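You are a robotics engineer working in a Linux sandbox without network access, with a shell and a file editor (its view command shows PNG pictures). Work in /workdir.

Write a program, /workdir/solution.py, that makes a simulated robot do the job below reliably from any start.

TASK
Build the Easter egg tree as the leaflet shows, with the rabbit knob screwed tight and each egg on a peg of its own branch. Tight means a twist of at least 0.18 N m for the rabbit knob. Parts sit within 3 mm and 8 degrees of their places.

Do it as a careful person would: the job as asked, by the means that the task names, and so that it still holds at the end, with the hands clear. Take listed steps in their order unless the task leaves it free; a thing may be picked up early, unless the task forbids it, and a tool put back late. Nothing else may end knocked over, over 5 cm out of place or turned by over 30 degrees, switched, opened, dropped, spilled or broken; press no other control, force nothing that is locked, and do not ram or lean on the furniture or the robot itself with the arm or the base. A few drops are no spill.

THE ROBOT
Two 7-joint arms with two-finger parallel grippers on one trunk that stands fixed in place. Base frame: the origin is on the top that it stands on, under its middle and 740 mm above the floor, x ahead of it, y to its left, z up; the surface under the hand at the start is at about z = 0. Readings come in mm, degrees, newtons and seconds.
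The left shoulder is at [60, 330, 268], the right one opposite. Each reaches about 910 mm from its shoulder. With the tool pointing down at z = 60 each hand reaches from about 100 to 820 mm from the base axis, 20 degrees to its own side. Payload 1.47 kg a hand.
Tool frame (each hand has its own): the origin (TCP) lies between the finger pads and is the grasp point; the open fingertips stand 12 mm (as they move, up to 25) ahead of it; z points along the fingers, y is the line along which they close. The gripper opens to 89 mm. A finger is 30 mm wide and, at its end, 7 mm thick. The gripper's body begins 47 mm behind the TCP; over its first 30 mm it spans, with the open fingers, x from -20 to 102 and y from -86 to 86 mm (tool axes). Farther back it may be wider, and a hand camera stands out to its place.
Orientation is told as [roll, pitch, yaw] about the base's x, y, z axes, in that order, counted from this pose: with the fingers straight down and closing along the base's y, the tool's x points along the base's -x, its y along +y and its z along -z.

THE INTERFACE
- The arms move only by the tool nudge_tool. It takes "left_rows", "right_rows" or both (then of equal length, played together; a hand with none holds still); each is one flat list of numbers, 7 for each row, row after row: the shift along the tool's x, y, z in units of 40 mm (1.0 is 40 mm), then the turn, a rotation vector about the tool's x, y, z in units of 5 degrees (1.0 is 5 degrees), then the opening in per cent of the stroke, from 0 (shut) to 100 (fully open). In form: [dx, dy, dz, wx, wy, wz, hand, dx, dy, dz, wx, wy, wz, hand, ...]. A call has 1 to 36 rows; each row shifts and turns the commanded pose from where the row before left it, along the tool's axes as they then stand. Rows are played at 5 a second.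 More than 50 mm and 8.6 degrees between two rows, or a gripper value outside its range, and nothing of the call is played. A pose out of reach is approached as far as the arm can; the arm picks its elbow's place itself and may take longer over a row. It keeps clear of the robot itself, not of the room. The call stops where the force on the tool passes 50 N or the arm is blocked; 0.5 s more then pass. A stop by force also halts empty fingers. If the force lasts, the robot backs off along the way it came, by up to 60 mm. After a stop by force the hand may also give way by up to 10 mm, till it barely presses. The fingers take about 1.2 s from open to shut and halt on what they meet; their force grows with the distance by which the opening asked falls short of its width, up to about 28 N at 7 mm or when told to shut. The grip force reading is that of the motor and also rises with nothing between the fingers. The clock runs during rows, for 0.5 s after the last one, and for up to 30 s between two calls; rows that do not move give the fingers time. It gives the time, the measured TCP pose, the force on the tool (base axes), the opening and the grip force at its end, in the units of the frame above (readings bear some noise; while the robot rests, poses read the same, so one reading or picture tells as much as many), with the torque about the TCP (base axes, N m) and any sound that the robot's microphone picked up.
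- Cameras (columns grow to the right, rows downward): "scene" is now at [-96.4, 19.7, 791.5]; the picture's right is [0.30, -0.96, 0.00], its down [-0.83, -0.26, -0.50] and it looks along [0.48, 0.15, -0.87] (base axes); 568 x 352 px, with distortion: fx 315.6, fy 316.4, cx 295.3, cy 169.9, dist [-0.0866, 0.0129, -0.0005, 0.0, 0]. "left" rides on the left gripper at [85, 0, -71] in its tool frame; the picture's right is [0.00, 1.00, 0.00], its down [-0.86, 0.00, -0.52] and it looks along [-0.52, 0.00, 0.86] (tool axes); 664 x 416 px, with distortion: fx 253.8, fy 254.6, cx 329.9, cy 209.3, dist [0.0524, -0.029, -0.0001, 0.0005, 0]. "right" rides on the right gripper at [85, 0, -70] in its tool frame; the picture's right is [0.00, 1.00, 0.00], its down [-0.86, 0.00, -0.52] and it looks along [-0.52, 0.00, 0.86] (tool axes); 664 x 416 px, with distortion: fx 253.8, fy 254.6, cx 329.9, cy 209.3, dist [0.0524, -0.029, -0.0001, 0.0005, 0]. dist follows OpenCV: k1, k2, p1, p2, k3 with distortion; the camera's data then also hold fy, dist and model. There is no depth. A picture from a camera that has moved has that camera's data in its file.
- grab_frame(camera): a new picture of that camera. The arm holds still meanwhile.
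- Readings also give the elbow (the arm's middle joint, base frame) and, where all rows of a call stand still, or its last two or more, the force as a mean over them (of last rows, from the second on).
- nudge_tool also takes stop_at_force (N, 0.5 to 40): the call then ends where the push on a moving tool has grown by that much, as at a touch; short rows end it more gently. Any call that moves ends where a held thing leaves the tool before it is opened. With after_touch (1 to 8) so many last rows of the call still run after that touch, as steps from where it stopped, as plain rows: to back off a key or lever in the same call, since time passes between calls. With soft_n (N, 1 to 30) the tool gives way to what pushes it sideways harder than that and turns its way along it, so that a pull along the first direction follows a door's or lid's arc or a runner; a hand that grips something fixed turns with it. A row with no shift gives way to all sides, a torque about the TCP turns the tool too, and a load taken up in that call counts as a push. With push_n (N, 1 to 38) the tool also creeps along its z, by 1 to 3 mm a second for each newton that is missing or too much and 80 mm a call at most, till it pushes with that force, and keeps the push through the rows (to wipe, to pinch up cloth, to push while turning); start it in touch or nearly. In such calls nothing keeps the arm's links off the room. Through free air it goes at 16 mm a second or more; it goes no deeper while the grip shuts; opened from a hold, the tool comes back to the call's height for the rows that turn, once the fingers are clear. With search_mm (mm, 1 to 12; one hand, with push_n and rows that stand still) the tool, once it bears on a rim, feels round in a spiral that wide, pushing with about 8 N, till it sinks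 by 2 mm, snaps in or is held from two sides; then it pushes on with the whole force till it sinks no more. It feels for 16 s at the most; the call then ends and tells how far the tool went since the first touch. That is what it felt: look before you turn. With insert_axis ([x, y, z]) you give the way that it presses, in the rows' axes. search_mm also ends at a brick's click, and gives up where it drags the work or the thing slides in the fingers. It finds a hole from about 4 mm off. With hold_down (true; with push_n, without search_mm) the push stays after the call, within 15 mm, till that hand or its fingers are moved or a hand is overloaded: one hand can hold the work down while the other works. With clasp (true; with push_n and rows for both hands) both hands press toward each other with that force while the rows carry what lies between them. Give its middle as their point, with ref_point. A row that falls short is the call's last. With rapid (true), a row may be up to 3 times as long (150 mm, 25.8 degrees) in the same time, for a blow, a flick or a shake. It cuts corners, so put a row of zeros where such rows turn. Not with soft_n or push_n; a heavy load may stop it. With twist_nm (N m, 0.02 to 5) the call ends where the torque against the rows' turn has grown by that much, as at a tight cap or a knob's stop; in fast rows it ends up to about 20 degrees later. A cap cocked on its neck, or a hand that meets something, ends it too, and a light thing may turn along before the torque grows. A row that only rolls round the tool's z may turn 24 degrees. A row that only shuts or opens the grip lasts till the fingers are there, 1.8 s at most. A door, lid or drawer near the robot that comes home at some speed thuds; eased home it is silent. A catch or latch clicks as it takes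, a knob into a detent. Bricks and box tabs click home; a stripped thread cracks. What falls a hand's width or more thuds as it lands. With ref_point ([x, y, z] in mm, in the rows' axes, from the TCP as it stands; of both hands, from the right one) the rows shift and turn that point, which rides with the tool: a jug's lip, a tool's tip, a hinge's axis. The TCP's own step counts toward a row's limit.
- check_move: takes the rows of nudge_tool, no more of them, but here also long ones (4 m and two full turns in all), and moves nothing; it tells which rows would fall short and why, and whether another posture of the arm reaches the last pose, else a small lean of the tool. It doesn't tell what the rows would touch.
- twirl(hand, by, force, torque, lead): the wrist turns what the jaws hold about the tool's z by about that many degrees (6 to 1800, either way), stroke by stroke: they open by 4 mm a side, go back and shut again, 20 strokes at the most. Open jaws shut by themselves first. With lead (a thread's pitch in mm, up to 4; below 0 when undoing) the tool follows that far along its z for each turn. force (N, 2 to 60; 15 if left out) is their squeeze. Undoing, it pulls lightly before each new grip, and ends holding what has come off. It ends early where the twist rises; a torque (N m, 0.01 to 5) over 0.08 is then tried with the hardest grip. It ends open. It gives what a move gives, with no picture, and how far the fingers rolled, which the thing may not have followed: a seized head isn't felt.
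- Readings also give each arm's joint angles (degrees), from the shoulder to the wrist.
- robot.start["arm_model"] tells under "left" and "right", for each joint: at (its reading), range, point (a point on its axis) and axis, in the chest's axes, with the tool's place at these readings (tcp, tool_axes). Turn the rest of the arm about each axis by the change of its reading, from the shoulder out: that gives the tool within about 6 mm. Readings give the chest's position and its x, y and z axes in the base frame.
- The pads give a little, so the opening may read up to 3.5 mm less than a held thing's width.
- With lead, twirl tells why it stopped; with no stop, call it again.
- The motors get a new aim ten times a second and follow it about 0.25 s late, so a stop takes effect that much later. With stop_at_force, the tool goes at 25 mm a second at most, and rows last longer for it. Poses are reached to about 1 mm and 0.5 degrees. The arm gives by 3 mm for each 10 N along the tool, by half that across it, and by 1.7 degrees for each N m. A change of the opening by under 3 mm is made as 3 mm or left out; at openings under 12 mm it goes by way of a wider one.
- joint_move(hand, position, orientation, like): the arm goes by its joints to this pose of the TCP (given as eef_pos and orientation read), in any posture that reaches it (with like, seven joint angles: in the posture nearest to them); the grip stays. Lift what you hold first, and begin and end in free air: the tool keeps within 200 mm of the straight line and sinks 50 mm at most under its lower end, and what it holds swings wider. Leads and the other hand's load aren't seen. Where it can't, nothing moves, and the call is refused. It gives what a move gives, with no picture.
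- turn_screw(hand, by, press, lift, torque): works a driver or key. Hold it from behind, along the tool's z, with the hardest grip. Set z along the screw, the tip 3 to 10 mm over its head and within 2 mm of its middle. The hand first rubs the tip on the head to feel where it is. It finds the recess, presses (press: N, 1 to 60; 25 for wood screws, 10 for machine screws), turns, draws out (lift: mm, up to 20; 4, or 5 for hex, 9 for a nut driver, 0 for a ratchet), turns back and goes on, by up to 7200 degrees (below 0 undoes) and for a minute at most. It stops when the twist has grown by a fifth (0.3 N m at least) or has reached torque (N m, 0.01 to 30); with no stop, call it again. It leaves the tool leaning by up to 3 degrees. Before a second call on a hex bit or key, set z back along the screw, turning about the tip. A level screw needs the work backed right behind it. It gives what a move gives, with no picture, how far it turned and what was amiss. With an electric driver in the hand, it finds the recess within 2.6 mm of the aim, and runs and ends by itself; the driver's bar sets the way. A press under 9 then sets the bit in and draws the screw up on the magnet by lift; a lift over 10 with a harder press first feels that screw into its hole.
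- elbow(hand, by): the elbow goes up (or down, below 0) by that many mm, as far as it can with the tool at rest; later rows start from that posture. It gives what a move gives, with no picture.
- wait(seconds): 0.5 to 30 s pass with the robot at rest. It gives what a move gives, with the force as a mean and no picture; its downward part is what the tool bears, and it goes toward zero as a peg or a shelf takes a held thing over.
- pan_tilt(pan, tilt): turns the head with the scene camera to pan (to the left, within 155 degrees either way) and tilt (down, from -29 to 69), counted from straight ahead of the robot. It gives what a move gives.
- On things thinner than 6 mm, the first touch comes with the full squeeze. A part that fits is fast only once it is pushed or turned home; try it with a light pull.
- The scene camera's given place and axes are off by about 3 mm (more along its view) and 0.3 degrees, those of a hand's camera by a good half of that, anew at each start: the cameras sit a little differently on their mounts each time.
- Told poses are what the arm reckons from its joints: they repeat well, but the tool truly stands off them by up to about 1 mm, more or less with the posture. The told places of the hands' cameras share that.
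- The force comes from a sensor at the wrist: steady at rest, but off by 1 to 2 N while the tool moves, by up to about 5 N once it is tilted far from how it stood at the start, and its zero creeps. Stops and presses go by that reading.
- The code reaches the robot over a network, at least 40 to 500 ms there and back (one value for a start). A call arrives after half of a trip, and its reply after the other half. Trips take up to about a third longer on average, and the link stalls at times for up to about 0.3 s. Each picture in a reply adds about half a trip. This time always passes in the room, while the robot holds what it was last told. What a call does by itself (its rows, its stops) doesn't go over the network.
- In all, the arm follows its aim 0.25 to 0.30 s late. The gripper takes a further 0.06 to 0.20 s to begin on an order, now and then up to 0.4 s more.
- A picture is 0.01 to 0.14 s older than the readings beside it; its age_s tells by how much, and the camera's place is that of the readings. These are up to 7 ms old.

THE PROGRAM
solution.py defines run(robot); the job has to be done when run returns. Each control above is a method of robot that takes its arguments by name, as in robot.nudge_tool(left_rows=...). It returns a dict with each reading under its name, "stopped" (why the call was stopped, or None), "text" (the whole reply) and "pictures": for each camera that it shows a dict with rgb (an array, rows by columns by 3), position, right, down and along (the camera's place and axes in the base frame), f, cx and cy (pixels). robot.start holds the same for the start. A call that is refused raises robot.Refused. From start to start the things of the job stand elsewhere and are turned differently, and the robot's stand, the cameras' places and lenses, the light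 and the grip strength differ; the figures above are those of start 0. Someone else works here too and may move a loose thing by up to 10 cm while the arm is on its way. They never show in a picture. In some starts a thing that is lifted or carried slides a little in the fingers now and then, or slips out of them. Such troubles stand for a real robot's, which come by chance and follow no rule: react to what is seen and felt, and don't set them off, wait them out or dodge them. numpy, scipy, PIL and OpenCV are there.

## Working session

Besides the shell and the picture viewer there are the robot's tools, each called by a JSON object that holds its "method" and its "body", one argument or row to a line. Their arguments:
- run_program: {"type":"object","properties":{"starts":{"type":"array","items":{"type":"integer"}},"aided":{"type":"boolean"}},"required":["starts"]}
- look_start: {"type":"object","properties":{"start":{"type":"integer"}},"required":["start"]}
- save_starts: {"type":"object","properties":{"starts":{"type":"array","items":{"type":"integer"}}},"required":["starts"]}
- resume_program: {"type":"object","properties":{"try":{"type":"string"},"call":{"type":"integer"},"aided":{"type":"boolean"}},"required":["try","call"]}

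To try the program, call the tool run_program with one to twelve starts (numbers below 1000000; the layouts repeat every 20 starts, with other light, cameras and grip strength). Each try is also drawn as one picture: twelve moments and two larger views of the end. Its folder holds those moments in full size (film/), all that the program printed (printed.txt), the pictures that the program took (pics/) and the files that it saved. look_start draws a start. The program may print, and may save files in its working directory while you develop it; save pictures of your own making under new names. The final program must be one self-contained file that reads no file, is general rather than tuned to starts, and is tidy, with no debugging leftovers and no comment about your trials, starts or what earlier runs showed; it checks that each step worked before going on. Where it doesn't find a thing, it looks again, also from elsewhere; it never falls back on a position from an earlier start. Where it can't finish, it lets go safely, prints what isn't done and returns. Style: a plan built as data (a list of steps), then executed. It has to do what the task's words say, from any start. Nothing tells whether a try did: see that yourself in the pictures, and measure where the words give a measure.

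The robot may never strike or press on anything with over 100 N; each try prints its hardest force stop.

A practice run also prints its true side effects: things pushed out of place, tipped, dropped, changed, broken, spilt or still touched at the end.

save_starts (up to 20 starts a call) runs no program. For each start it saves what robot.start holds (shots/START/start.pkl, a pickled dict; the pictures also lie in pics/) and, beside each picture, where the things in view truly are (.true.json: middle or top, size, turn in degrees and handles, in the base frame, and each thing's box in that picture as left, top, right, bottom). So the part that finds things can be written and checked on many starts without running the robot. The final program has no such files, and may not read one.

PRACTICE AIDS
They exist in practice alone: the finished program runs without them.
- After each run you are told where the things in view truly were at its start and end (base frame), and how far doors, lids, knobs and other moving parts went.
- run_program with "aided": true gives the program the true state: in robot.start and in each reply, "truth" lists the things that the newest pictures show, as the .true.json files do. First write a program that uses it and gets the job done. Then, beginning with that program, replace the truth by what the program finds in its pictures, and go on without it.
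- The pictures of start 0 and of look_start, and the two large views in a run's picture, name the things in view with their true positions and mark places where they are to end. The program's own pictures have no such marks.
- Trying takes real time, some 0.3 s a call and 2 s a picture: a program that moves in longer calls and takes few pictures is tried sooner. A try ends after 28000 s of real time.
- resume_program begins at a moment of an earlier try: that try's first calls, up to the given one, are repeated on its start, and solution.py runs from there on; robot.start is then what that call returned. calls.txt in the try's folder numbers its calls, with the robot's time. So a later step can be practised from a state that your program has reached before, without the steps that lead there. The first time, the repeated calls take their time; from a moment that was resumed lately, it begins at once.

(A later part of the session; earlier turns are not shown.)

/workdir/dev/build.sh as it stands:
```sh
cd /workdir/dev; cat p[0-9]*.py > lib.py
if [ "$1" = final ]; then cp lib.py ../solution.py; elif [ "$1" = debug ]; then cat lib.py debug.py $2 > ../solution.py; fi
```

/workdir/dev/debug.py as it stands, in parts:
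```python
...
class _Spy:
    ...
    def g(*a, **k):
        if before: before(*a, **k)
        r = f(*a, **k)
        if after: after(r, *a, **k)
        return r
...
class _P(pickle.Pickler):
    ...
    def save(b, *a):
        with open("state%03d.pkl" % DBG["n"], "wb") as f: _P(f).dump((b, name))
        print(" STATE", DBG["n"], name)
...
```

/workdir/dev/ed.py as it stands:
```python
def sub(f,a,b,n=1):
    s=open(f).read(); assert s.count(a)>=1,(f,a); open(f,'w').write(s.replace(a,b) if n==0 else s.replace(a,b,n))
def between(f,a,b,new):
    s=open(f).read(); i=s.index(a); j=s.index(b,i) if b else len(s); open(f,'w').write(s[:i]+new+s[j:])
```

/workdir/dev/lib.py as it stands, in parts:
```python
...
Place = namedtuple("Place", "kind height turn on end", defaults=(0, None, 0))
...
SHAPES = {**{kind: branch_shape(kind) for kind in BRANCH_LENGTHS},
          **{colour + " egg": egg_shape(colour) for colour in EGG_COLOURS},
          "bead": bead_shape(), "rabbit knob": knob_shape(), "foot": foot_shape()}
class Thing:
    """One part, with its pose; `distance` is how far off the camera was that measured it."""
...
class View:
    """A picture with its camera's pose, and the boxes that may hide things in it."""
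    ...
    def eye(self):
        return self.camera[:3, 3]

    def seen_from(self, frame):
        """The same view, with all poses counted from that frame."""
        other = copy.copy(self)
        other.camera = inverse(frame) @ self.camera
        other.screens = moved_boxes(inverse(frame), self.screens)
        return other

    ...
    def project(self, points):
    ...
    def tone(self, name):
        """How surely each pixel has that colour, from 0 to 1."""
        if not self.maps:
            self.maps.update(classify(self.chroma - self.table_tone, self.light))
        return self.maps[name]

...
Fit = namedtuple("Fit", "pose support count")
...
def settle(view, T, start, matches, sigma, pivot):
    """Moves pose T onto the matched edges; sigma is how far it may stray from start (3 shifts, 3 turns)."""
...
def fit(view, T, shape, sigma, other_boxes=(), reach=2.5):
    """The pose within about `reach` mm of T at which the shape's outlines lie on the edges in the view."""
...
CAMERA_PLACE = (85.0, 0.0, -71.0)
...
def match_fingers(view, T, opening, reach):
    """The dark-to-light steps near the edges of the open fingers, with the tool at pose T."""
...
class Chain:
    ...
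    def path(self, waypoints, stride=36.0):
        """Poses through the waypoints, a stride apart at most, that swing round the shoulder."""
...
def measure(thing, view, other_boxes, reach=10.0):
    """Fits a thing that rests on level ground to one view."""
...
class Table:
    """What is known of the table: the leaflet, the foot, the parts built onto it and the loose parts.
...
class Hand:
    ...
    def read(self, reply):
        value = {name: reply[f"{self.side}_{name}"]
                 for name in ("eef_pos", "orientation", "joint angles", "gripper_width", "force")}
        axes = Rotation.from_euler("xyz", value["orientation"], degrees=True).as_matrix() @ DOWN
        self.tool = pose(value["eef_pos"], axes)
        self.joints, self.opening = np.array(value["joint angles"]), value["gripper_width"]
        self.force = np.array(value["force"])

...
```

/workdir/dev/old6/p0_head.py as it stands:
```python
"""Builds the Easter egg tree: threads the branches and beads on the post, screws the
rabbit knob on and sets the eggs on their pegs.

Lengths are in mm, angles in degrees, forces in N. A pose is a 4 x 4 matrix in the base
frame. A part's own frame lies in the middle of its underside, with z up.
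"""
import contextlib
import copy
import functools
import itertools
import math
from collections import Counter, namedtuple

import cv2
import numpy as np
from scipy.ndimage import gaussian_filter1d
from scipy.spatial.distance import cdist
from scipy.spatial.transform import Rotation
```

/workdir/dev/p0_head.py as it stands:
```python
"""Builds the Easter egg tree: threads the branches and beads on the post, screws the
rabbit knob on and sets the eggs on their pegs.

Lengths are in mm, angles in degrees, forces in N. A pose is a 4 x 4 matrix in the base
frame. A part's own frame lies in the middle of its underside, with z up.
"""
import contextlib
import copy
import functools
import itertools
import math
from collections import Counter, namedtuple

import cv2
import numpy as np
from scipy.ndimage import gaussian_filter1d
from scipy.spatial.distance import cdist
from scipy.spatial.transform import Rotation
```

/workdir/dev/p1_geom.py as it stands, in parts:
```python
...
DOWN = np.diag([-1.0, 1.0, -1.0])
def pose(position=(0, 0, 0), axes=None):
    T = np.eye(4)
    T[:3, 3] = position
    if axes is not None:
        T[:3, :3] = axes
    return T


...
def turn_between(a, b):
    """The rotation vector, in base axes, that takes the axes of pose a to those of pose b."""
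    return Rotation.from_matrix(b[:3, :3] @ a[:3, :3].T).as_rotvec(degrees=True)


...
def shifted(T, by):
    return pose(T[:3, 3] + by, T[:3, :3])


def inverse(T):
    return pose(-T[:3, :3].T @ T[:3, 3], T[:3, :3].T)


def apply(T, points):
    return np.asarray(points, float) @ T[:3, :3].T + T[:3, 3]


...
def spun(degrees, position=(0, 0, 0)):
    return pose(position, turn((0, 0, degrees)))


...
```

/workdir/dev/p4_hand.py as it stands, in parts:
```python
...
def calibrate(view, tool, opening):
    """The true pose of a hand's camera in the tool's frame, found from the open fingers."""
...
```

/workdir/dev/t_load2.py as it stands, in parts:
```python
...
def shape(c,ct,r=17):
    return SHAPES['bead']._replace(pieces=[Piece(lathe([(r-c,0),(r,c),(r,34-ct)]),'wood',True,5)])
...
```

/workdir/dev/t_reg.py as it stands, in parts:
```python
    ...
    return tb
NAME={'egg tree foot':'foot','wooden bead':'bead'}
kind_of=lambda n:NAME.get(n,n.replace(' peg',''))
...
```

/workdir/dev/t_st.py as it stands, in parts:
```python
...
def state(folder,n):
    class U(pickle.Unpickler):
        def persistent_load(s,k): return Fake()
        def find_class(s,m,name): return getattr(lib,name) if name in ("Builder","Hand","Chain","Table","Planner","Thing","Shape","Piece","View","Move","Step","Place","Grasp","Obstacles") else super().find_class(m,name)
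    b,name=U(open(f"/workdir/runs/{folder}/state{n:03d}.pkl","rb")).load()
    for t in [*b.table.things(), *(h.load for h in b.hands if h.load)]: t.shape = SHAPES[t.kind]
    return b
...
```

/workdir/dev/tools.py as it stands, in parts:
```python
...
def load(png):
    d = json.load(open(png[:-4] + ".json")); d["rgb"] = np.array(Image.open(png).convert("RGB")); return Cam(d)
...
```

View /workdir/runs/027_start45/film.png

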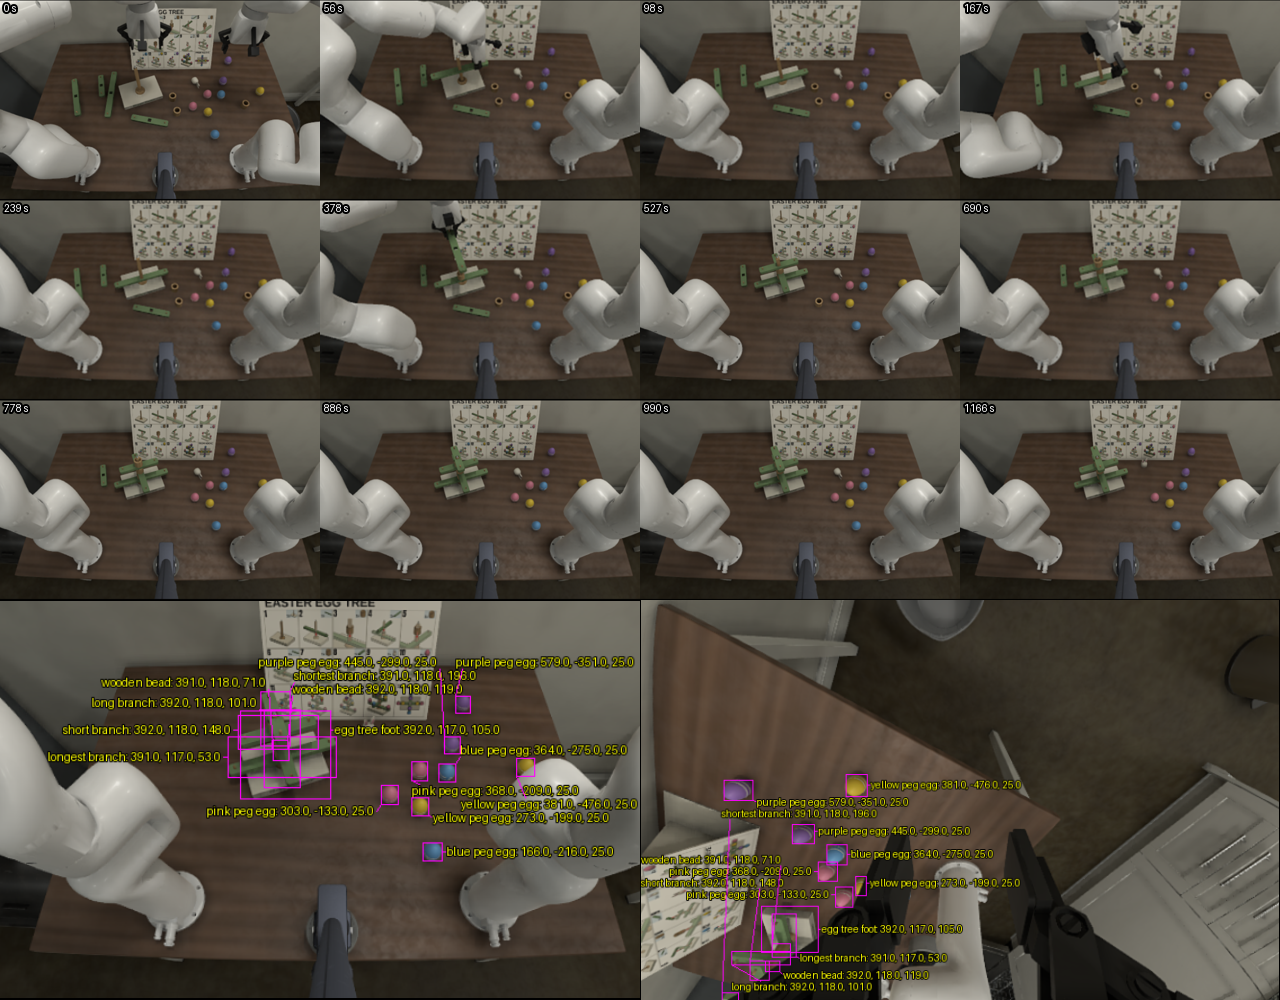

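```bash
cd /workdir/dev; cat t_st.py | head -30; cat t_cal2.py | head -40; ls ../shots; ls ../runs/027_start45/pics | head -5; python3 - <<'E'
from t_st import *
import glob
np.set_printoptions(suppress=True,precision=2,linewidth=200)
import os
for d in sorted(glob.glob('/workdir/runs/02[67]*')):
    n=sorted(glob.glob(d+'/state*.pkl'))[0][-7:-4]
    try: b=state(os.path.basename(d),int(n))
    except Exception as e: print(d,e); continue
    b=b[0] if isinstance(b,tuple) else b
    print(d[-6:],*[np.r_[h.mount[:3,3]-CAMERA_PLACE,turn_between(pose(axes=np.array([[0,1,0],[-.857,0,-.515],[-.515,0,.857]]).T),h.mount)] for h in b.hands])
E
```

```text
import pickle, sys, time
from lib import *
import lib
class Fake:
    class Refused(Exception): pass
def state(folder,n):
    class U(pickle.Unpickler):
        def persistent_load(s,k): return Fake()
        def find_class(s,m,name): return getattr(lib,name) if name in ("Builder","Hand","Chain","Table","Planner","Thing","Shape","Piece","View","Move","Step","Place","Grasp","Obstacles") else super().find_class(m,name)
    b,name=U(open(f"/workdir/runs/{folder}/state{n:03d}.pkl","rb")).load()
    for t in [*b.table.things(), *(h.load for h in b.hands if h.load)]: t.shape = SHAPES[t.kind]
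    return b
np.set_printoptions(suppress=True,precision=1,linewidth=200)
from vt import *
import lib
from scipy.optimize import least_squares
def edges_of(g):
    xf,xn,yi,yo,tip,yo2=g
    return [((xf,yi,-12.0),(xf,yi,9.0)),((-12.0,yi,tip),(11.0,yi,tip)),((xn,yo,10.5),(xn,yo,5.0)),((xn,46.7,tip),(xn,50.0,tip)),((xn,yo2,-2.0),(xn,yo2,-20.0))]
V=[]
for i in range(20):
    st=pickle.load(open(f'../shots/{i}/start.pkl','rb'))
    for s in ('left','right'): V.append((View(st['pictures'][s]),toolpose(st,s),st[s+'_gripper_width']))
def ev(g):
    lib.FINGER_EDGES[:]=edges_of(g);rows=[];res=[];sup=[]
    for v,T,w in V:
        C,f=calibrate(v,T,w)
        m=match_fingers(v,f.pose,w,2.0);r=((m.pixels-v.project(apply(f.pose,m.points)))*m.normals).sum(1)
        n=np.cumsum([0]+[4+int(math.dist(a,b)/2) for a,b in lib.FINGER_EDGES]*2)
        res.append([np.median(r[a:b]) for a,b in zip(n,n[1:])]);M=inverse(T)@v.told@C;rows.append(M[:3,3]);sup.append(f.support)
    res=np.array(res);return np.mean(rows,0),np.std(rows,0),np.median(np.r_[res[:,:5],res[:,5:]],0),res.std(0),np.min(sup)
g=np.array([-15,15,44.4,51.4,12,51.4])
def pred(g,cam):
    a=math.radians(31.17);v=copy.copy(V[0][0]);v.camera=pose(cam,np.array([[0,1,0],[-math.cos(a),0,-math.sin(a)],[-math.sin(a),0,math.cos(a)]]).T)
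    return [v.project(np.array(e)) for e in edges_of(g)],v
for it in range(3):
    m,sd,r,rs,sup=ev(g);print(g,m,sd,r,rs,sup)
    P,v=pred(g,m*[1,0,1]);tg=[]
    for p,ri in zip(P,r):
        n=unit(p[1]-p[0])[::-1]*(1,-1);n*=np.sign(n@(p[0]-v.project(np.array([0,47,2.]))));tg.append((p.mean(0)+n*ri,n))
    def f(x):
        Q,_=pred(np.r_[x[:2],44.4,x[2:]],[85.3,0,-70.9]);out=[]
        for q,(t,n) in zip(Q,tg):
            nn=unit(q[1]-q[0])[::-1]*(1,-1);out.append(nn@(t-q[0]))
        return out
    x=least_squares(f,g[[0,1,3,4,5]]).x;g=np.r_[x[:2],44.4,x[2:]]
print(g,ev(g))
for n,w in (('039',88.8),('042',61.9),('045',44.0),('033',30.8),('049',17.9)):
    v=View(pic(f'../runs/006_start0/pics/{n}_left.png'));T=v.told@inverse(inverse(V[0][1])@V[0][0].told)
    C,f=calibrate(v,T@pose([0,0,fingertip(w)-12]),w);print(w,(inverse(T)@v.told@C)[:3,3],f.support)
0
1
10
11
12
13
14
15
16
17
18
19
2
22
25
26
27
29
3
30
4
5
6
7
8
9
000_left.json
000_left.png
000_right.json
000_right.png
000_scene.json
tart32 [-0.11 -0.56  1.75  0.06 -0.11  0.02] [ 1.12 -1.43  0.04  0.03 -0.19  0.05]
tart33 [ 0.39 -0.18  2.45 -0.1  -0.01  0.07] [ 0.85 -0.83  1.55  0.16 -0.02 -0.05]
tart34 [ 1.4  -0.24 -2.76 -0.05 -0.07  0.02] [ 3.26 -1.14 -3.05 -0.05 -0.1   0.01]
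tart35 [-0.17  0.46  2.2  -0.07 -0.11 -0.01] [-0.07 -0.58  0.49  0.04 -0.15 -0.05]
tart36 [ 0.43 -0.05  0.17 -0.06 -0.03  0.11] [ 0.22  0.07 -0.81  0.01 -0.02  0.01]
tart37 [ 1.82  1.19 -2.36  0.07 -0.13 -0.  ] [ 1.59  0.13 -0.22 -0.01 -0.15  0.06]
tart38 [ 1.05 -0.42  2.57 -0.06 -0.14  0.08] [-0.76  1.02  2.34 -0.05 -0.12 -0.04]
tart39 [ 2.11 -1.19 -1.67  0.04 -0.06  0.08] [-2.1   0.06  2.67  0.17 -0.07 -0.02]
tart42 [ 3.69 -0.63 -1.99  0.14 -0.06 -0.  ] [-1.55  0.21  4.44  0.02 -0.09  0.08]
tart43 [ 1.23 -1.24 -0.65 -0.02 -0.06  0.06] [-0.56 -0.66 -0.83  0.01 -0.06  0.02]
tart44 [-0.39  0.31 -0.98  0.15 -0.11  0.06] [-1.46 -0.56  0.97  0.17 -0.11  0.02]
tart45 [ 3.67 -0.37  0.29 -0.04 -0.09 -0.01] [ 0.02 -0.51  1.89 -0.07 -0.06  0.  ]
tart46 [-0.06 -0.04  0.73 -0.03 -0.16 -0.02] [-1.32  0.39  2.25  0.17 -0.21 -0.16]
tart47 [ 0.59  2.41 -1.37 -0.19 -0.05 -0.01] [ 0.14 -0.62 -0.67  0.03 -0.01 -0.02]
tart48 [-0.62 -1.01  0.84  0.07 -0.12  0.09] [ 0.85 -0.3  -1.28  0.1  -0.19  0.02]
tart49 [-0.42 -0.73 -0.93  0.03 -0.2   0.02] [ 3.82 -0.21 -1.67  0.02 -0.14 -0.03]
tart50 [ 0.69 -0.54 -0.75 -0.06 -0.2   0.05] [-0.43  0.69  2.21 -0.05 -0.24  0.04]
tart51 [ 2.24 -1.3  -3.06 -0.08 -0.12  0.08] [ 1.84 -0.08 -2.15  0.06 -0.16 -0.06]
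tart59 [ 0.18 -0.11 -0.83 -0.01 -0.17  0.03] [ 2.38  1.    1.22 -0.02 -0.12 -0.03]
```

```bash
cd /workdir/dev; ls ../runs/027_start45/pics | grep png | paste -sd' ' | cut -c1-600; cat m.py; cat why.py | head -5; python3 - <<'E'
from PIL import Image
import numpy as np
d='/workdir/runs/027_start45/'
import glob
L=sorted(glob.glob(d+'pics/*left.png'))
print([l[-12:-9] for l in L])
E
grep -n "picture" ../runs/027_start45/log.txt | head -8; ls ../runs/027_start45 | grep "^v" | paste -sd' ' | cut -c1-300
```

```text
000_left.png 000_right.png 000_scene.png 006_scene.png 011_left.png 019_left.png 029_left.png 036_left.png 037_left.png 042_scene.png 044_left.png 048_right.png 052_left.png 056_right.png 063_left.png 064_left.png 069_scene.png 071_left.png 075_right.png 079_left.png 082_right.png 086_left.png 090_right.png 094_left.png 097_right.png 101_left.png 105_right.png 108_left.png 112_right.png 115_left.png 119_right.png 122_left.png 126_right.png 131_right.png 137_right.png 146_right.png 152_left.png 159_left.png 168_left.png 177_left.png 186_left.png 193_right.png 200_right.png 207_right.png 214_lef
import sys,glob
from PIL import Image
run=glob.glob('/workdir/runs/'+sys.argv[1]+'*')[0];ims=[]
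for a in sys.argv[2:]:
    im=Image.open(glob.glob(f'{run}/d{a}*')[0]);w,h=im.size
    ims.append(im.crop((w//2-330,h//2-330,w//2+330,h//2+330)))
n=min(3,len(ims));S=Image.new('RGB',(660*n,660*((len(ims)+n-1)//n)))
for k,im in enumerate(ims): S.paste(im,(660*(k%n),660*(k//n)))
S.save('/workdir/pics/z.png')
"""python3 why.py folder state [place index]: why planning for the next step fails"""
from t_st import *
from t_plan import desc
np.set_printoptions(suppress=True,precision=0,linewidth=200)
b=state(sys.argv[1],int(sys.argv[2]))
['000', '011', '019', '029', '036', '037', '044', '052', '063', '064', '071', '079', '086', '094', '101', '108', '115', '122', '152', '159', '168', '177', '186', '214', '220', '229', '237', '238', '244', '252', '253', '260', '284', '285', '292', '298', '304', '311', '317', '324', '330', '336', '347', '353', '359', '365', '366', '374', '375', '392', '393', '399', '405', '411', '418', '432', '438', '444', '450', '457']
7:  #4 picture scene
21:  #8 picture left
33:  #14 picture left
48:  #21 picture left
60:  #26 picture left
64:  #27 picture left
71:  #31 picture scene
74:  #33 picture left
v004.pkl v008.pkl v014.pkl v021.pkl v026.pkl v027.pkl v031.pkl v033.pkl v036.pkl v039.pkl v042.pkl v047.pkl v048.pkl v052.pkl v054.pkl v057.pkl v060.pkl v063.pkl v066.pkl v069.pkl v072.pkl v075.pkl v078.pkl v081.pkl v084.pkl v087.pkl v090.pkl v093.pkl v096.pkl v099.pkl v103.pkl v109.pkl v116.pkl v12
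```

```bash
cd /workdir/dev; cat > pv.py <<'E'
"""view(run, n): the View that the program had at its call n, with the table it knew"""
from t_st import *
import glob, json, re
from PIL import Image
def pic(path):
    d=json.load(open(path[:-4]+'.json'));d['rgb']=np.array(Image.open(path).convert('RGB'));return d
def pictures(run):
    d=glob.glob('/workdir/runs/'+run+'*')[0]
    ns=[int(m[1]) for m in re.finditer(r'#(\d+) picture',open(d+'/log.txt').read())]
    ps=[p for p in sorted(glob.glob(d+'/pics/*.png'),key=lambda p:int(p.split('/')[-1].split('_')[0])) if not p.split('/')[-1].startswith('000')]
    return d,dict(zip(ns,ps))
def view(run,n):
    d,ps=pictures(run);s=pickle.load(open(f'{d}/v{n:03d}.pkl','rb'));v=View(pic(ps[n]))
    v.camera,v.screens,v.table_tone=s['camera'],s['screens'],s['tone']
    tb=Table(s['leaflet']);t=s['table']
    if t['foot']: tb.foot=Thing('foot',*t['foot'])
    tb.built={Place(*p):Thing(p[0],T) for p,T in t['built']};tb.loose=[Thing(*x) for x in t['loose']];tb.ghosts=[Thing(*x) for x in t['ghosts']]
    return v,tb,s
COL={'table':(90,60,40),'white':(255,255,255),'wood':(255,150,0),'green':(0,200,0),'pink':(255,100,160),'blue':(0,120,255),'yellow':(255,255,0),'purple':(160,0,255)}
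def tones(v): return sum(v.tone(k)[...,None]*np.array(c) for k,c in COL.items()).clip(0,255).astype(np.uint8)
def show(run,*ns):
    rows=[]
    for n in ns:
        v,tb,s=view(run,n);a=np.hstack([(255*(v.rgb/255)**.8).astype(np.uint8),tones(v)]);rows.append(np.pad(a,((0,0),(0,1328-a.shape[1]),(0,0))));print(n,s['side'],v.table_tone*100)
    Image.fromarray(np.vstack(rows)).save('/workdir/pics/z.png')
if __name__=='__main__': show(sys.argv[1],*map(int,sys.argv[2:]))
E
python3 pv.py 027_start45 26 199 244
```

```text
26 left [ 16.9 -16.8]
199 left [ 16.9 -16.8]
244 left [ 16.9 -16.8]
```

View /workdir/pics/z.png

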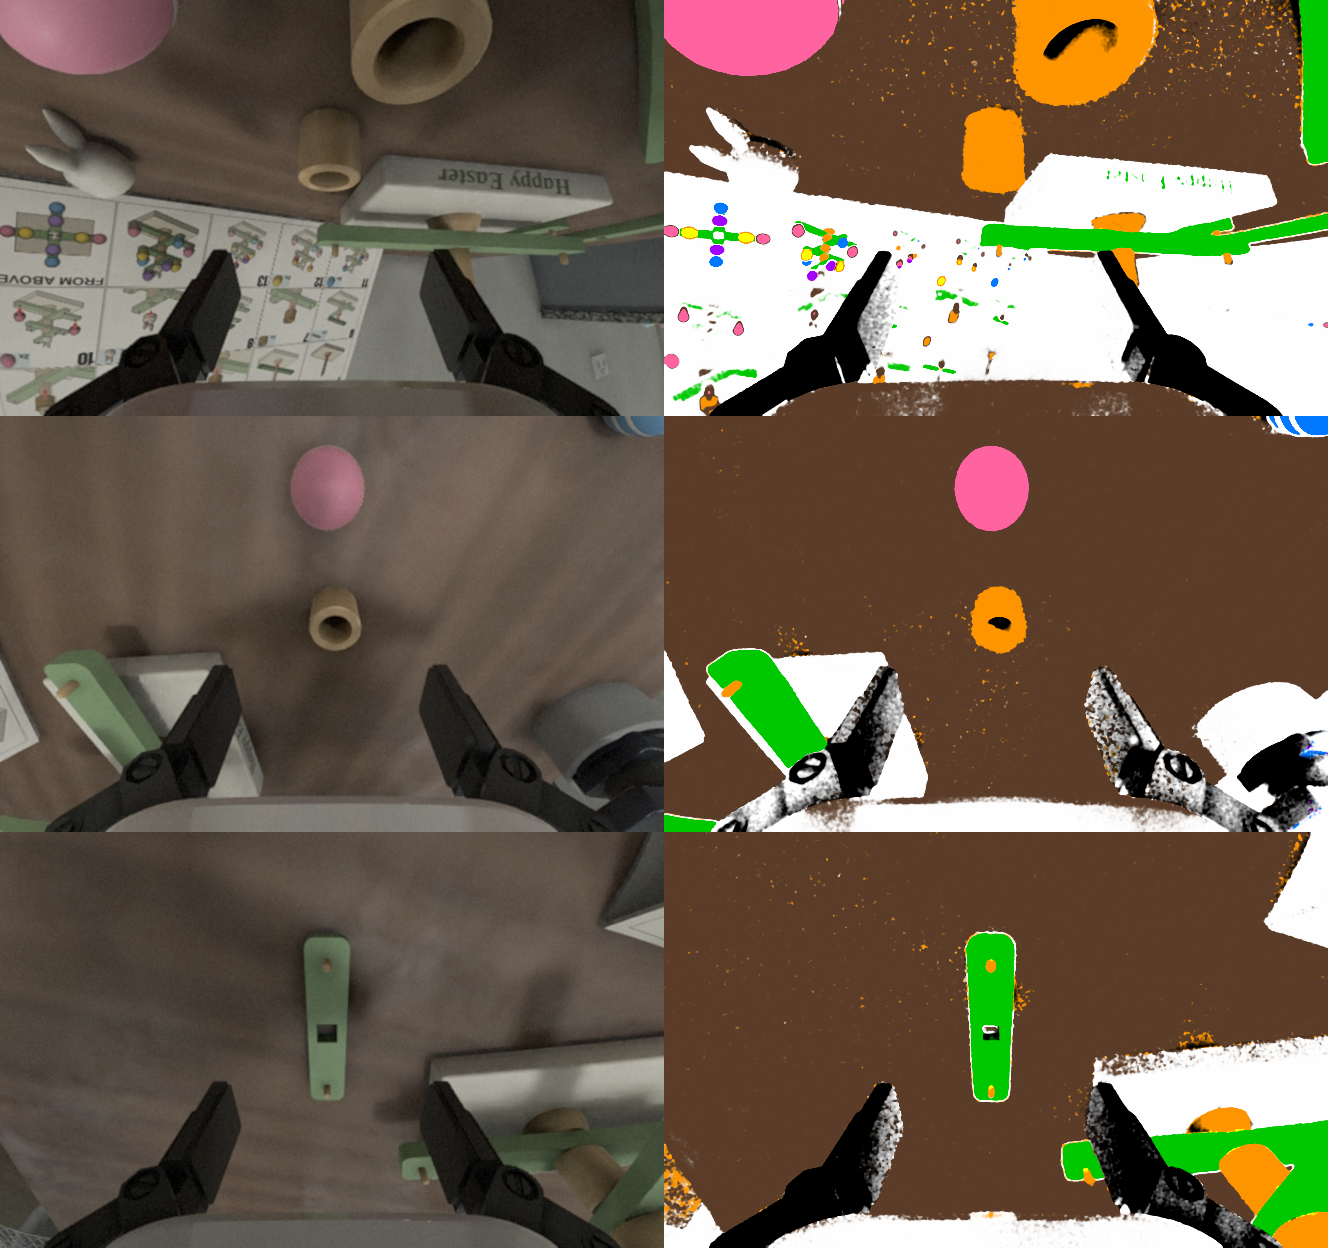

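```bash
cd /workdir/dev; cat > /tmp/t.py <<'E'
from pv import *
np.set_printoptions(suppress=True,precision=2,linewidth=200)
run='027_start45'
b=state(run,4);h=b.hands[0]
v0=View(pic(f'/workdir/runs/{run}/pics/000_left.png'))
print('told',inverse(h.tool)@v0.camera); print('cal',h.mount); print(v0.focal,v0.centre,v0.lens)
for n in (26,199,244,8,33):
    v,tb,s=view(run,n)
    for t in s['truth']:
        k=t['name']
        kind={'wooden bead':'bead'}.get(k,k.replace('peg ',''))
        if kind not in SHAPES: continue
        T=spun(t['yaw'],(*t['centre'][:2],0))
        if t['centre'][2]>30 or np.linalg.norm(T[:3,3]-v.eye)>400: continue
        f=fit(v,T,SHAPES[kind],(10,10,10,0,0,3),(),10); g=measure(Thing(kind,T),v,[])
        print(n,kind,'free',(f.pose[:3,3]-T[:3,3])@s['tool'][:3,:3],'%.2f'%f.support,'level',g.thing.pose[:3,3]-T[:3,3],'%.2f %.2f %.2f'%(g.support,g.contrast,g.share))
im=cv2.resize((255*(v0.rgb/255)**.6).astype(np.uint8),None,fx=2,fy=2,interpolation=cv2.INTER_CUBIC)
v0.camera=h.mount
m=match_fingers(v0,np.eye(4),88.8,1.5)
for p,q in zip(v0.project(m.points),m.pixels): cv2.circle(im,tuple((((p+.5)*2-.5)*16).astype(int)),12,(255,0,0),-1,cv2.LINE_AA,4)
Image.fromarray(im[400:,200:1130]).resize((1395,648)).save('/workdir/pics/z.png')
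E
PYTHONPATH=.:$PYTHONPATH python3 /tmp/t.py
```

```text
told [[   0.87    0.43    0.26 -543.3 ]
 [  -0.5     0.74    0.44  345.01]
 [  -0.     -0.51    0.86   -7.29]
 [   0.      0.      0.      1.  ]]
cal [[  0.    -0.86  -0.52  88.67]
 [  1.    -0.     0.    -0.37]
 [ -0.    -0.52   0.86 -70.71]
 [  0.     0.     0.     1.  ]]
[253.8 254.6] [329.4 208.8] [ 0.05 -0.03 -0.    0.    0.  ]
26 bead free [0. 0. 0.] 0.00 level [0. 0. 0.] 0.00 0.00 0.00
26 pink egg free [0. 0. 0.] 0.00 level [0. 0. 0.] 0.00 0.00 0.00
26 pink egg free [-0.53 -0.45  7.27] 0.90 level [-2.96  4.77  0.  ] 0.55 0.95 0.34
26 bead free [0.22 0.22 6.32] 0.88 level [-1.15 -1.23  0.  ] 0.30 0.81 0.52
26 blue egg free [0. 0. 0.] 0.00 level [0. 0. 0.] 0.00 0.00 0.00
26 blue egg free [0. 0. 0.] 0.00 level [0. 0. 0.] 0.00 0.00 0.00
26 short branch free [ 1.43 -2.35  4.88] 1.00 level [ 3.77 -4.61  0.  ] 0.91 0.87 0.30
26 bead free [-0.29 -0.25  6.71] 0.89 level [-1.88 -0.48  0.  ] 0.39 0.99 1.00
26 yellow egg free [0. 0. 0.] 0.00 level [0. 0. 0.] 0.00 0.00 0.00
26 purple egg free [0. 0. 0.] 0.00 level [0. 0. 0.] 0.00 0.00 0.00
199 pink egg free [0. 0. 0.] 0.00 level [0. 0. 0.] 0.00 0.00 0.00
199 pink egg free [-0.36 -0.48  5.59] 1.00 level [0.01 0.83 0.  ] 0.43 1.00 1.00
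199 bead free [-1.03  0.54  7.03] 0.91 level [ 1.11 -2.63  0.  ] 0.36 0.99 1.00
199 blue egg free [0. 0. 0.] 0.00 level [0. 0. 0.] 0.00 0.00 0.00
199 blue egg free [-0.74 -4.05  1.97] 1.00 level [5.76 2.49 0.  ] 1.00 1.00 0.20
199 yellow egg free [0. 0. 0.] 0.00 level [0. 0. 0.] 0.00 0.00 0.00
199 yellow egg free [0. 0. 0.] 0.00 level [0. 0. 0.] 0.00 0.00 0.00
199 purple egg free [0. 0. 0.] 0.00 level [0. 0. 0.] 0.00 0.00 0.00
199 purple egg free [0. 0. 0.] 0.00 level [0. 0. 0.] 0.00 0.00 0.00
244 shortest branch free [-0.5   0.37  6.76] 0.97 level [0.5  0.01 0.  ] 0.43 0.93 1.00
8 longest branch free [-0.39  0.34  6.23] 0.99 level [ 1.03 -0.26  0.  ] 0.65 0.95 1.00
8 long branch free [-0.11  1.12  6.29] 0.99 level [ 2.97 -9.48  0.  ] 0.84 0.98 0.67
8 bead free [0.56 0.86 3.99] 0.58 level [4.97 5.38 0.  ] 0.58 0.85 0.57
8 shortest branch free [-0.74  0.39  6.55] 0.98 level [ 1.59 -2.95  0.  ] 0.55 0.94 1.00
```

View /workdir/pics/z.png

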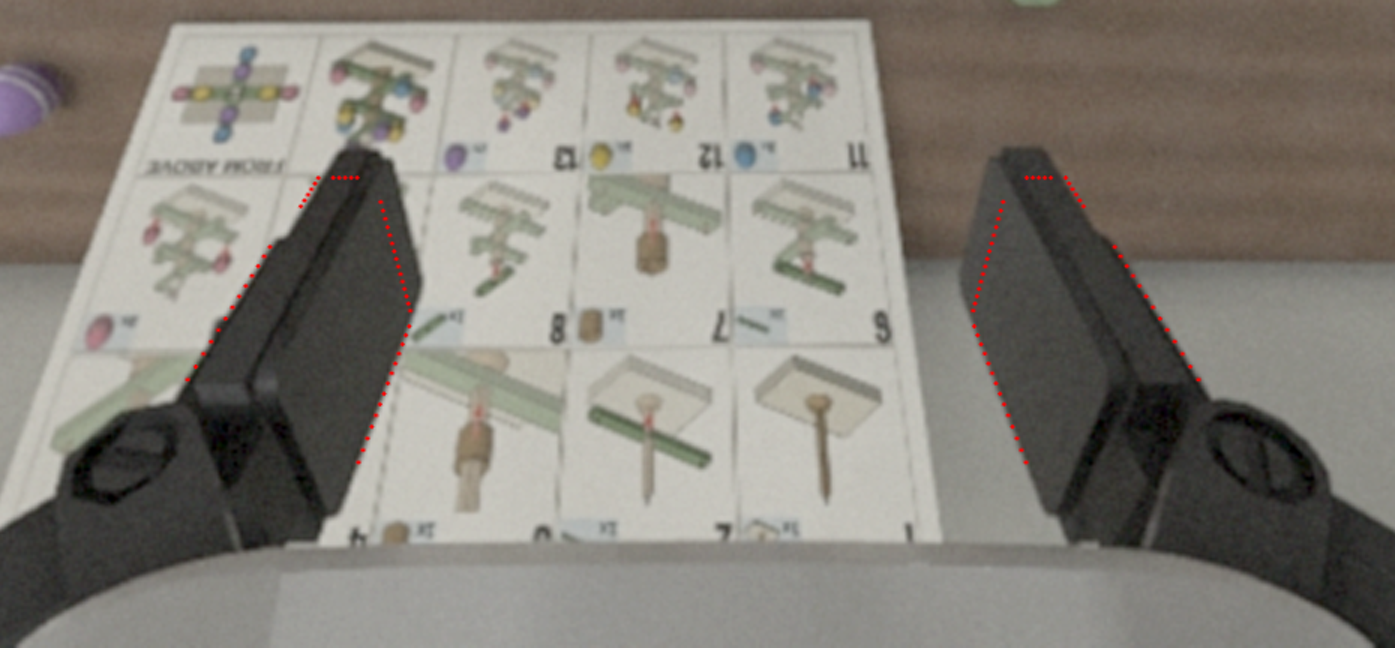

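{"method": "save_starts", "body": {
  "starts": [100,101,102,103,104,105,106,107,108,109,110,111,112,113,114,115,116,117,118,119]
}}

```text
shots/100: start.pkl, pics/000_scene.true.json, pics/000_right.true.json, pics/000_left.true.json
shots/101: start.pkl, pics/000_scene.true.json, pics/000_right.true.json, pics/000_left.true.json
shots/102: start.pkl, pics/000_scene.true.json, pics/000_right.true.json, pics/000_left.true.json
shots/103: start.pkl, pics/000_scene.true.json, pics/000_right.true.json, pics/000_left.true.json
shots/104: start.pkl, pics/000_scene.true.json, pics/000_right.true.json, pics/000_left.true.json
shots/105: start.pkl, pics/000_scene.true.json, pics/000_right.true.json, pics/000_left.true.json
shots/106: start.pkl, pics/000_scene.true.json, pics/000_right.true.json, pics/000_left.true.json
shots/107: start.pkl, pics/000_scene.true.json, pics/000_right.true.json, pics/000_left.true.json
shots/108: start.pkl, pics/000_scene.true.json, pics/000_right.true.json, pics/000_left.true.json
shots/109: start.pkl, pics/000_scene.true.json, pics/000_right.true.json, pics/000_left.true.json
shots/110: start.pkl, pics/000_scene.true.json, pics/000_right.true.json, pics/000_left.true.json
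shots/111: start.pkl, pics/000_scene.true.json, pics/000_right.true.json, pics/000_left.true.json
shots/112: start.pkl, pics/000_scene.true.json, pics/000_right.true.json, pics/000_left.true.json
shots/113: start.pkl, pics/000_scene.true.json, pics/000_right.true.json, pics/000_left.true.json
shots/114: start.pkl, pics/000_scene.true.json, pics/000_right.true.json, pics/000_left.true.json
shots/115: start.pkl, pics/000_scene.true.json, pics/000_right.true.json, pics/000_left.true.json
shots/116: start.pkl, pics/000_scene.true.json, pics/000_right.true.json, pics/000_left.true.json
shots/117: start.pkl, pics/000_scene.true.json, pics/000_right.true.json, pics/000_left.true.json
shots/118: start.pkl, pics/000_scene.true.json, pics/000_right.true.json, pics/000_left.true.json
shots/119: start.pkl, pics/000_scene.true.json, pics/000_right.true.json, pics/000_left.true.json
```

{"method": "save_starts", "body": {
  "starts": [120,121,122,123,124,125,126,127,128,129,130,131,132,133,134,135,136,137,138,45]
}}

```text
shots/120: start.pkl, pics/000_scene.true.json, pics/000_right.true.json, pics/000_left.true.json
shots/121: start.pkl, pics/000_scene.true.json, pics/000_right.true.json, pics/000_left.true.json
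shots/122: start.pkl, pics/000_scene.true.json, pics/000_right.true.json, pics/000_left.true.json
shots/123: start.pkl, pics/000_scene.true.json, pics/000_right.true.json, pics/000_left.true.json
shots/124: start.pkl, pics/000_scene.true.json, pics/000_right.true.json, pics/000_left.true.json
shots/125: start.pkl, pics/000_scene.true.json, pics/000_right.true.json, pics/000_left.true.json
shots/126: start.pkl, pics/000_scene.true.json, pics/000_right.true.json, pics/000_left.true.json
shots/127: start.pkl, pics/000_scene.true.json, pics/000_right.true.json, pics/000_left.true.json
shots/128: start.pkl, pics/000_scene.true.json, pics/000_right.true.json, pics/000_left.true.json
shots/129: start.pkl, pics/000_scene.true.json, pics/000_right.true.json, pics/000_left.true.json
shots/130: start.pkl, pics/000_scene.true.json, pics/000_right.true.json, pics/000_left.true.json
shots/131: start.pkl, pics/000_scene.true.json, pics/000_right.true.json, pics/000_left.true.json
shots/132: start.pkl, pics/000_scene.true.json, pics/000_right.true.json, pics/000_left.true.json
shots/133: start.pkl, pics/000_scene.true.json, pics/000_right.true.json, pics/000_left.true.json
shots/134: start.pkl, pics/000_scene.true.json, pics/000_right.true.json, pics/000_left.true.json
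shots/135: start.pkl, pics/000_scene.true.json, pics/000_right.true.json, pics/000_left.true.json
shots/136: start.pkl, pics/000_scene.true.json, pics/000_right.true.json, pics/000_left.true.json
shots/137: start.pkl, pics/000_scene.true.json, pics/000_right.true.json, pics/000_left.true.json
shots/138: start.pkl, pics/000_scene.true.json, pics/000_right.true.json, pics/000_left.true.json
shots/45: start.pkl, pics/000_scene.true.json, pics/000_right.true.json, pics/000_left.true.json
```

```bash
cd /workdir/dev; cat > /tmp/e.py <<'E'
from ed import *
between('p4_hand.py', 'def calibrate(', None, '''def calibrate(view, tool, opening):
    """The true pose of a hand's camera in the tool's frame, found from the open fingers.

    The told place is least sure along the line of sight, so the search begins at several depths.
    """
    own, told = view.seen_from(view.camera), inverse(view.camera) @ tool
    sigma, pivot = np.array([1.3, 1.3, 3.0, 0.12, 0.12, 0.12]), inverse(told)[:3, 3]
    fits = [Fit(shifted(told, depth * Z), 0.0, 0) for depth in (0, 3, -3, 6, -6, 9, -9)]
    for reach in (8, 5, 2.5, 1.5, 1.5):
        fits = [settle(own, T, told, [match_fingers(own, T, opening, reach)], sigma, pivot) for T, _, _ in fits]
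    return inverse(max(fits, key=lambda found: found.support).pose)


''')
E
PYTHONPATH=.:$PYTHONPATH python3 /tmp/e.py; sh build.sh; cat old6/p0_head.py old6/p[1-9]*.py > oldlib.py
cat > t_cal3.py <<'E'
from pv import *
import oldlib
np.set_printoptions(suppress=True,precision=2,linewidth=200)
def toolpose(st,s): return pose(st[s+'_eef_pos'],Rotation.from_euler('xyz',st[s+'_orientation'],degrees=True).as_matrix()@DOWN)
rng=np.random.default_rng(1);D=[];bad=0;N=0;S=[];O=[];t0=time.time()
for f in sorted(glob.glob('../shots/*/start.pkl')):
    st=pickle.load(open(f,'rb'))
    for s in ('left','right'):
        v=View(st['pictures'][s]);T=toolpose(st,s);w=st[s+'_gripper_width'];told=v.camera
        M=calibrate(v,T,w);o=oldlib.calibrate(v,T,w);D.append((M-o)[:3,3]);O.append((inverse(told)@T@M)[:3,3])
        v.camera=M;m=match_fingers(v,np.eye(4),w,1.5);r=((m.pixels-v.project(m.points))*m.normals).sum(1);S.append(np.mean((m.weights>.15)&(abs(r)<.9)))
        e=[]
        for k in range(4):
            v.camera=pose(apply(T@M,rng.normal(0,1,3)*(2,2,0)+(0,0,(-9,-6,6,9)[k])),told[:3,:3]);e.append(np.linalg.norm((calibrate(v,T,w)-M)[:3,3]))
        if max(e)>.8 or np.linalg.norm(D[-1])>.5 or S[-1]<.8: print(f[9:-10],s,'support %.2f'%S[-1],'vs old',D[-1],'offset',O[-1],'errs',np.array(e))
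print(len(D),'median diff',np.median(D,0),'support',np.percentile(S,(0,5,50)),'offset sd',np.std(O,0),np.abs(O).max(0),time.time()-t0)
E
python3 t_cal3.py
```

```text
1 left support 0.94 vs old [ 0.   -0.    0.03] offset [-0.12 -1.1   2.51] errs [10.83  0.04  0.19  1.55]
101 right support 0.95 vs old [0.   0.   0.04] offset [-0.37 -1.7   3.21] errs [3.14 0.05 0.07 0.12]
104 right support 0.92 vs old [ 0.   -0.   -0.02] offset [-1.7  -0.13 -1.17] errs [0.06 8.43 0.14 0.08]
107 left support 0.94 vs old [ 0.   -0.    0.02] offset [ 0.21 -1.63  2.07] errs [0.05 7.76 0.12 0.1 ]
108 left support 0.94 vs old [-0.    0.01  0.02] offset [-2.82 -0.97  1.62] errs [0.17 0.13 0.19 7.18]
114 left support 0.93 vs old [ 0.01 -0.    0.04] offset [-0.62 -0.04  3.41] errs [2.33 0.09 0.13 0.08]
117 left support 0.87 vs old [-0.    0.01 -0.03] offset [-0.52  0.03 -1.44] errs [5.07 0.1  0.15 0.15]
119 left support 0.95 vs old [-0.07  0.21  0.7 ] offset [ 0.76 -2.15  2.2 ] errs [0.22 0.15 0.16 0.12]
12 left support 0.95 vs old [-0.   -0.    0.03] offset [-0.63  0.39  1.66] errs [8.66 0.07 0.06 0.09]
121 left support 0.94 vs old [ 0. -0. -0.] offset [-0.64  1.98 -0.05] errs [0.14 5.1  0.15 0.11]
124 left support 0.93 vs old [-0.01  0.   -0.02] offset [-0.36 -1.7  -1.24] errs [0.14 0.1  8.46 0.11]
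124 right support 0.88 vs old [-0.   -0.   -0.03] offset [-1.64 -0.89 -2.93] errs [13.87  0.14  0.12  0.06]
127 left support 0.93 vs old [ 0. -0. -0.] offset [ 0.31  1.   -0.11] errs [0.09 0.1  0.09 6.7 ]
13 left support 0.94 vs old [ 0.01 -0.01 -0.04] offset [-0.39  0.26 -2.88] errs [0.19 0.1  0.13 3.42]
131 left support 0.94 vs old [-0.    0.   -0.01] offset [ 0.68  1.31 -0.58] errs [0.23 0.04 0.2  7.83]
135 right support 0.92 vs old [-0.    0.    0.01] offset [-0.98 -2.81  0.92] errs [7.53 0.07 0.07 0.13]
136 right support 0.95 vs old [0.   0.   0.03] offset [ 0.35 -1.31  1.44] errs [7.63 0.06 0.02 0.13]
137 left support 0.94 vs old [0.   0.   0.01] offset [1.52 1.49 1.09] errs [7.16 0.18 0.03 5.23]
138 left support 0.94 vs old [-2.19 -1.48  2.63] offset [-2.05 -0.59  5.3 ] errs [0.12 0.1  0.19 0.06]
15 left support 0.88 vs old [ 0.    0.   -0.01] offset [ 0.5  -0.58 -1.02] errs [7.11 0.06 0.19 0.14]
17 left support 0.92 vs old [-0.01 -0.01  0.02] offset [ 1.09 -0.01  1.43] errs [3.43 0.12 0.14 0.16]
18 left support 0.93 vs old [-0.   -0.    0.02] offset [ 0.9  -1.69  1.13] errs [0.05 2.58 9.03 0.07]
22 left support 0.91 vs old [0.   0.   0.01] offset [0.89 0.93 0.92] errs [6.74 0.07 0.02 0.13]
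27 left support 0.93 vs old [ 0.    0.01 -0.07] offset [ 0.62 -0.32 -3.77] errs [0.09 6.71 0.08 0.13]
27 right support 0.94 vs old [-0.   -0.    0.01] offset [ 0.83 -0.09  0.71] errs [7.36 7.37 0.13 0.08]
3 left support 0.94 vs old [-0.    0.   -0.04] offset [-0.2  -1.03 -2.99] errs [0.09 4.83 0.05 0.15]
4 right support 0.95 vs old [-0.   -0.   -0.02] offset [ 0.18 -0.4  -1.52] errs [0.07 0.1  0.13 4.58]
45 left support 0.88 vs old [ 0.3   0.13 -6.72] offset [ 0.17 -0.22 -7.88] errs [0.15 0.18 0.1  0.17]
6 right support 0.93 vs old [-0.01 -0.01  0.04] offset [-1.22 -0.38  2.5 ] errs [0.09 9.05 0.08 0.04]
132 median diff [0.   0.   0.01] support [0.85 0.88 0.93] offset sd [1.   1.12 2.07] [3.34 2.9  7.88] 62.76490926742554
```

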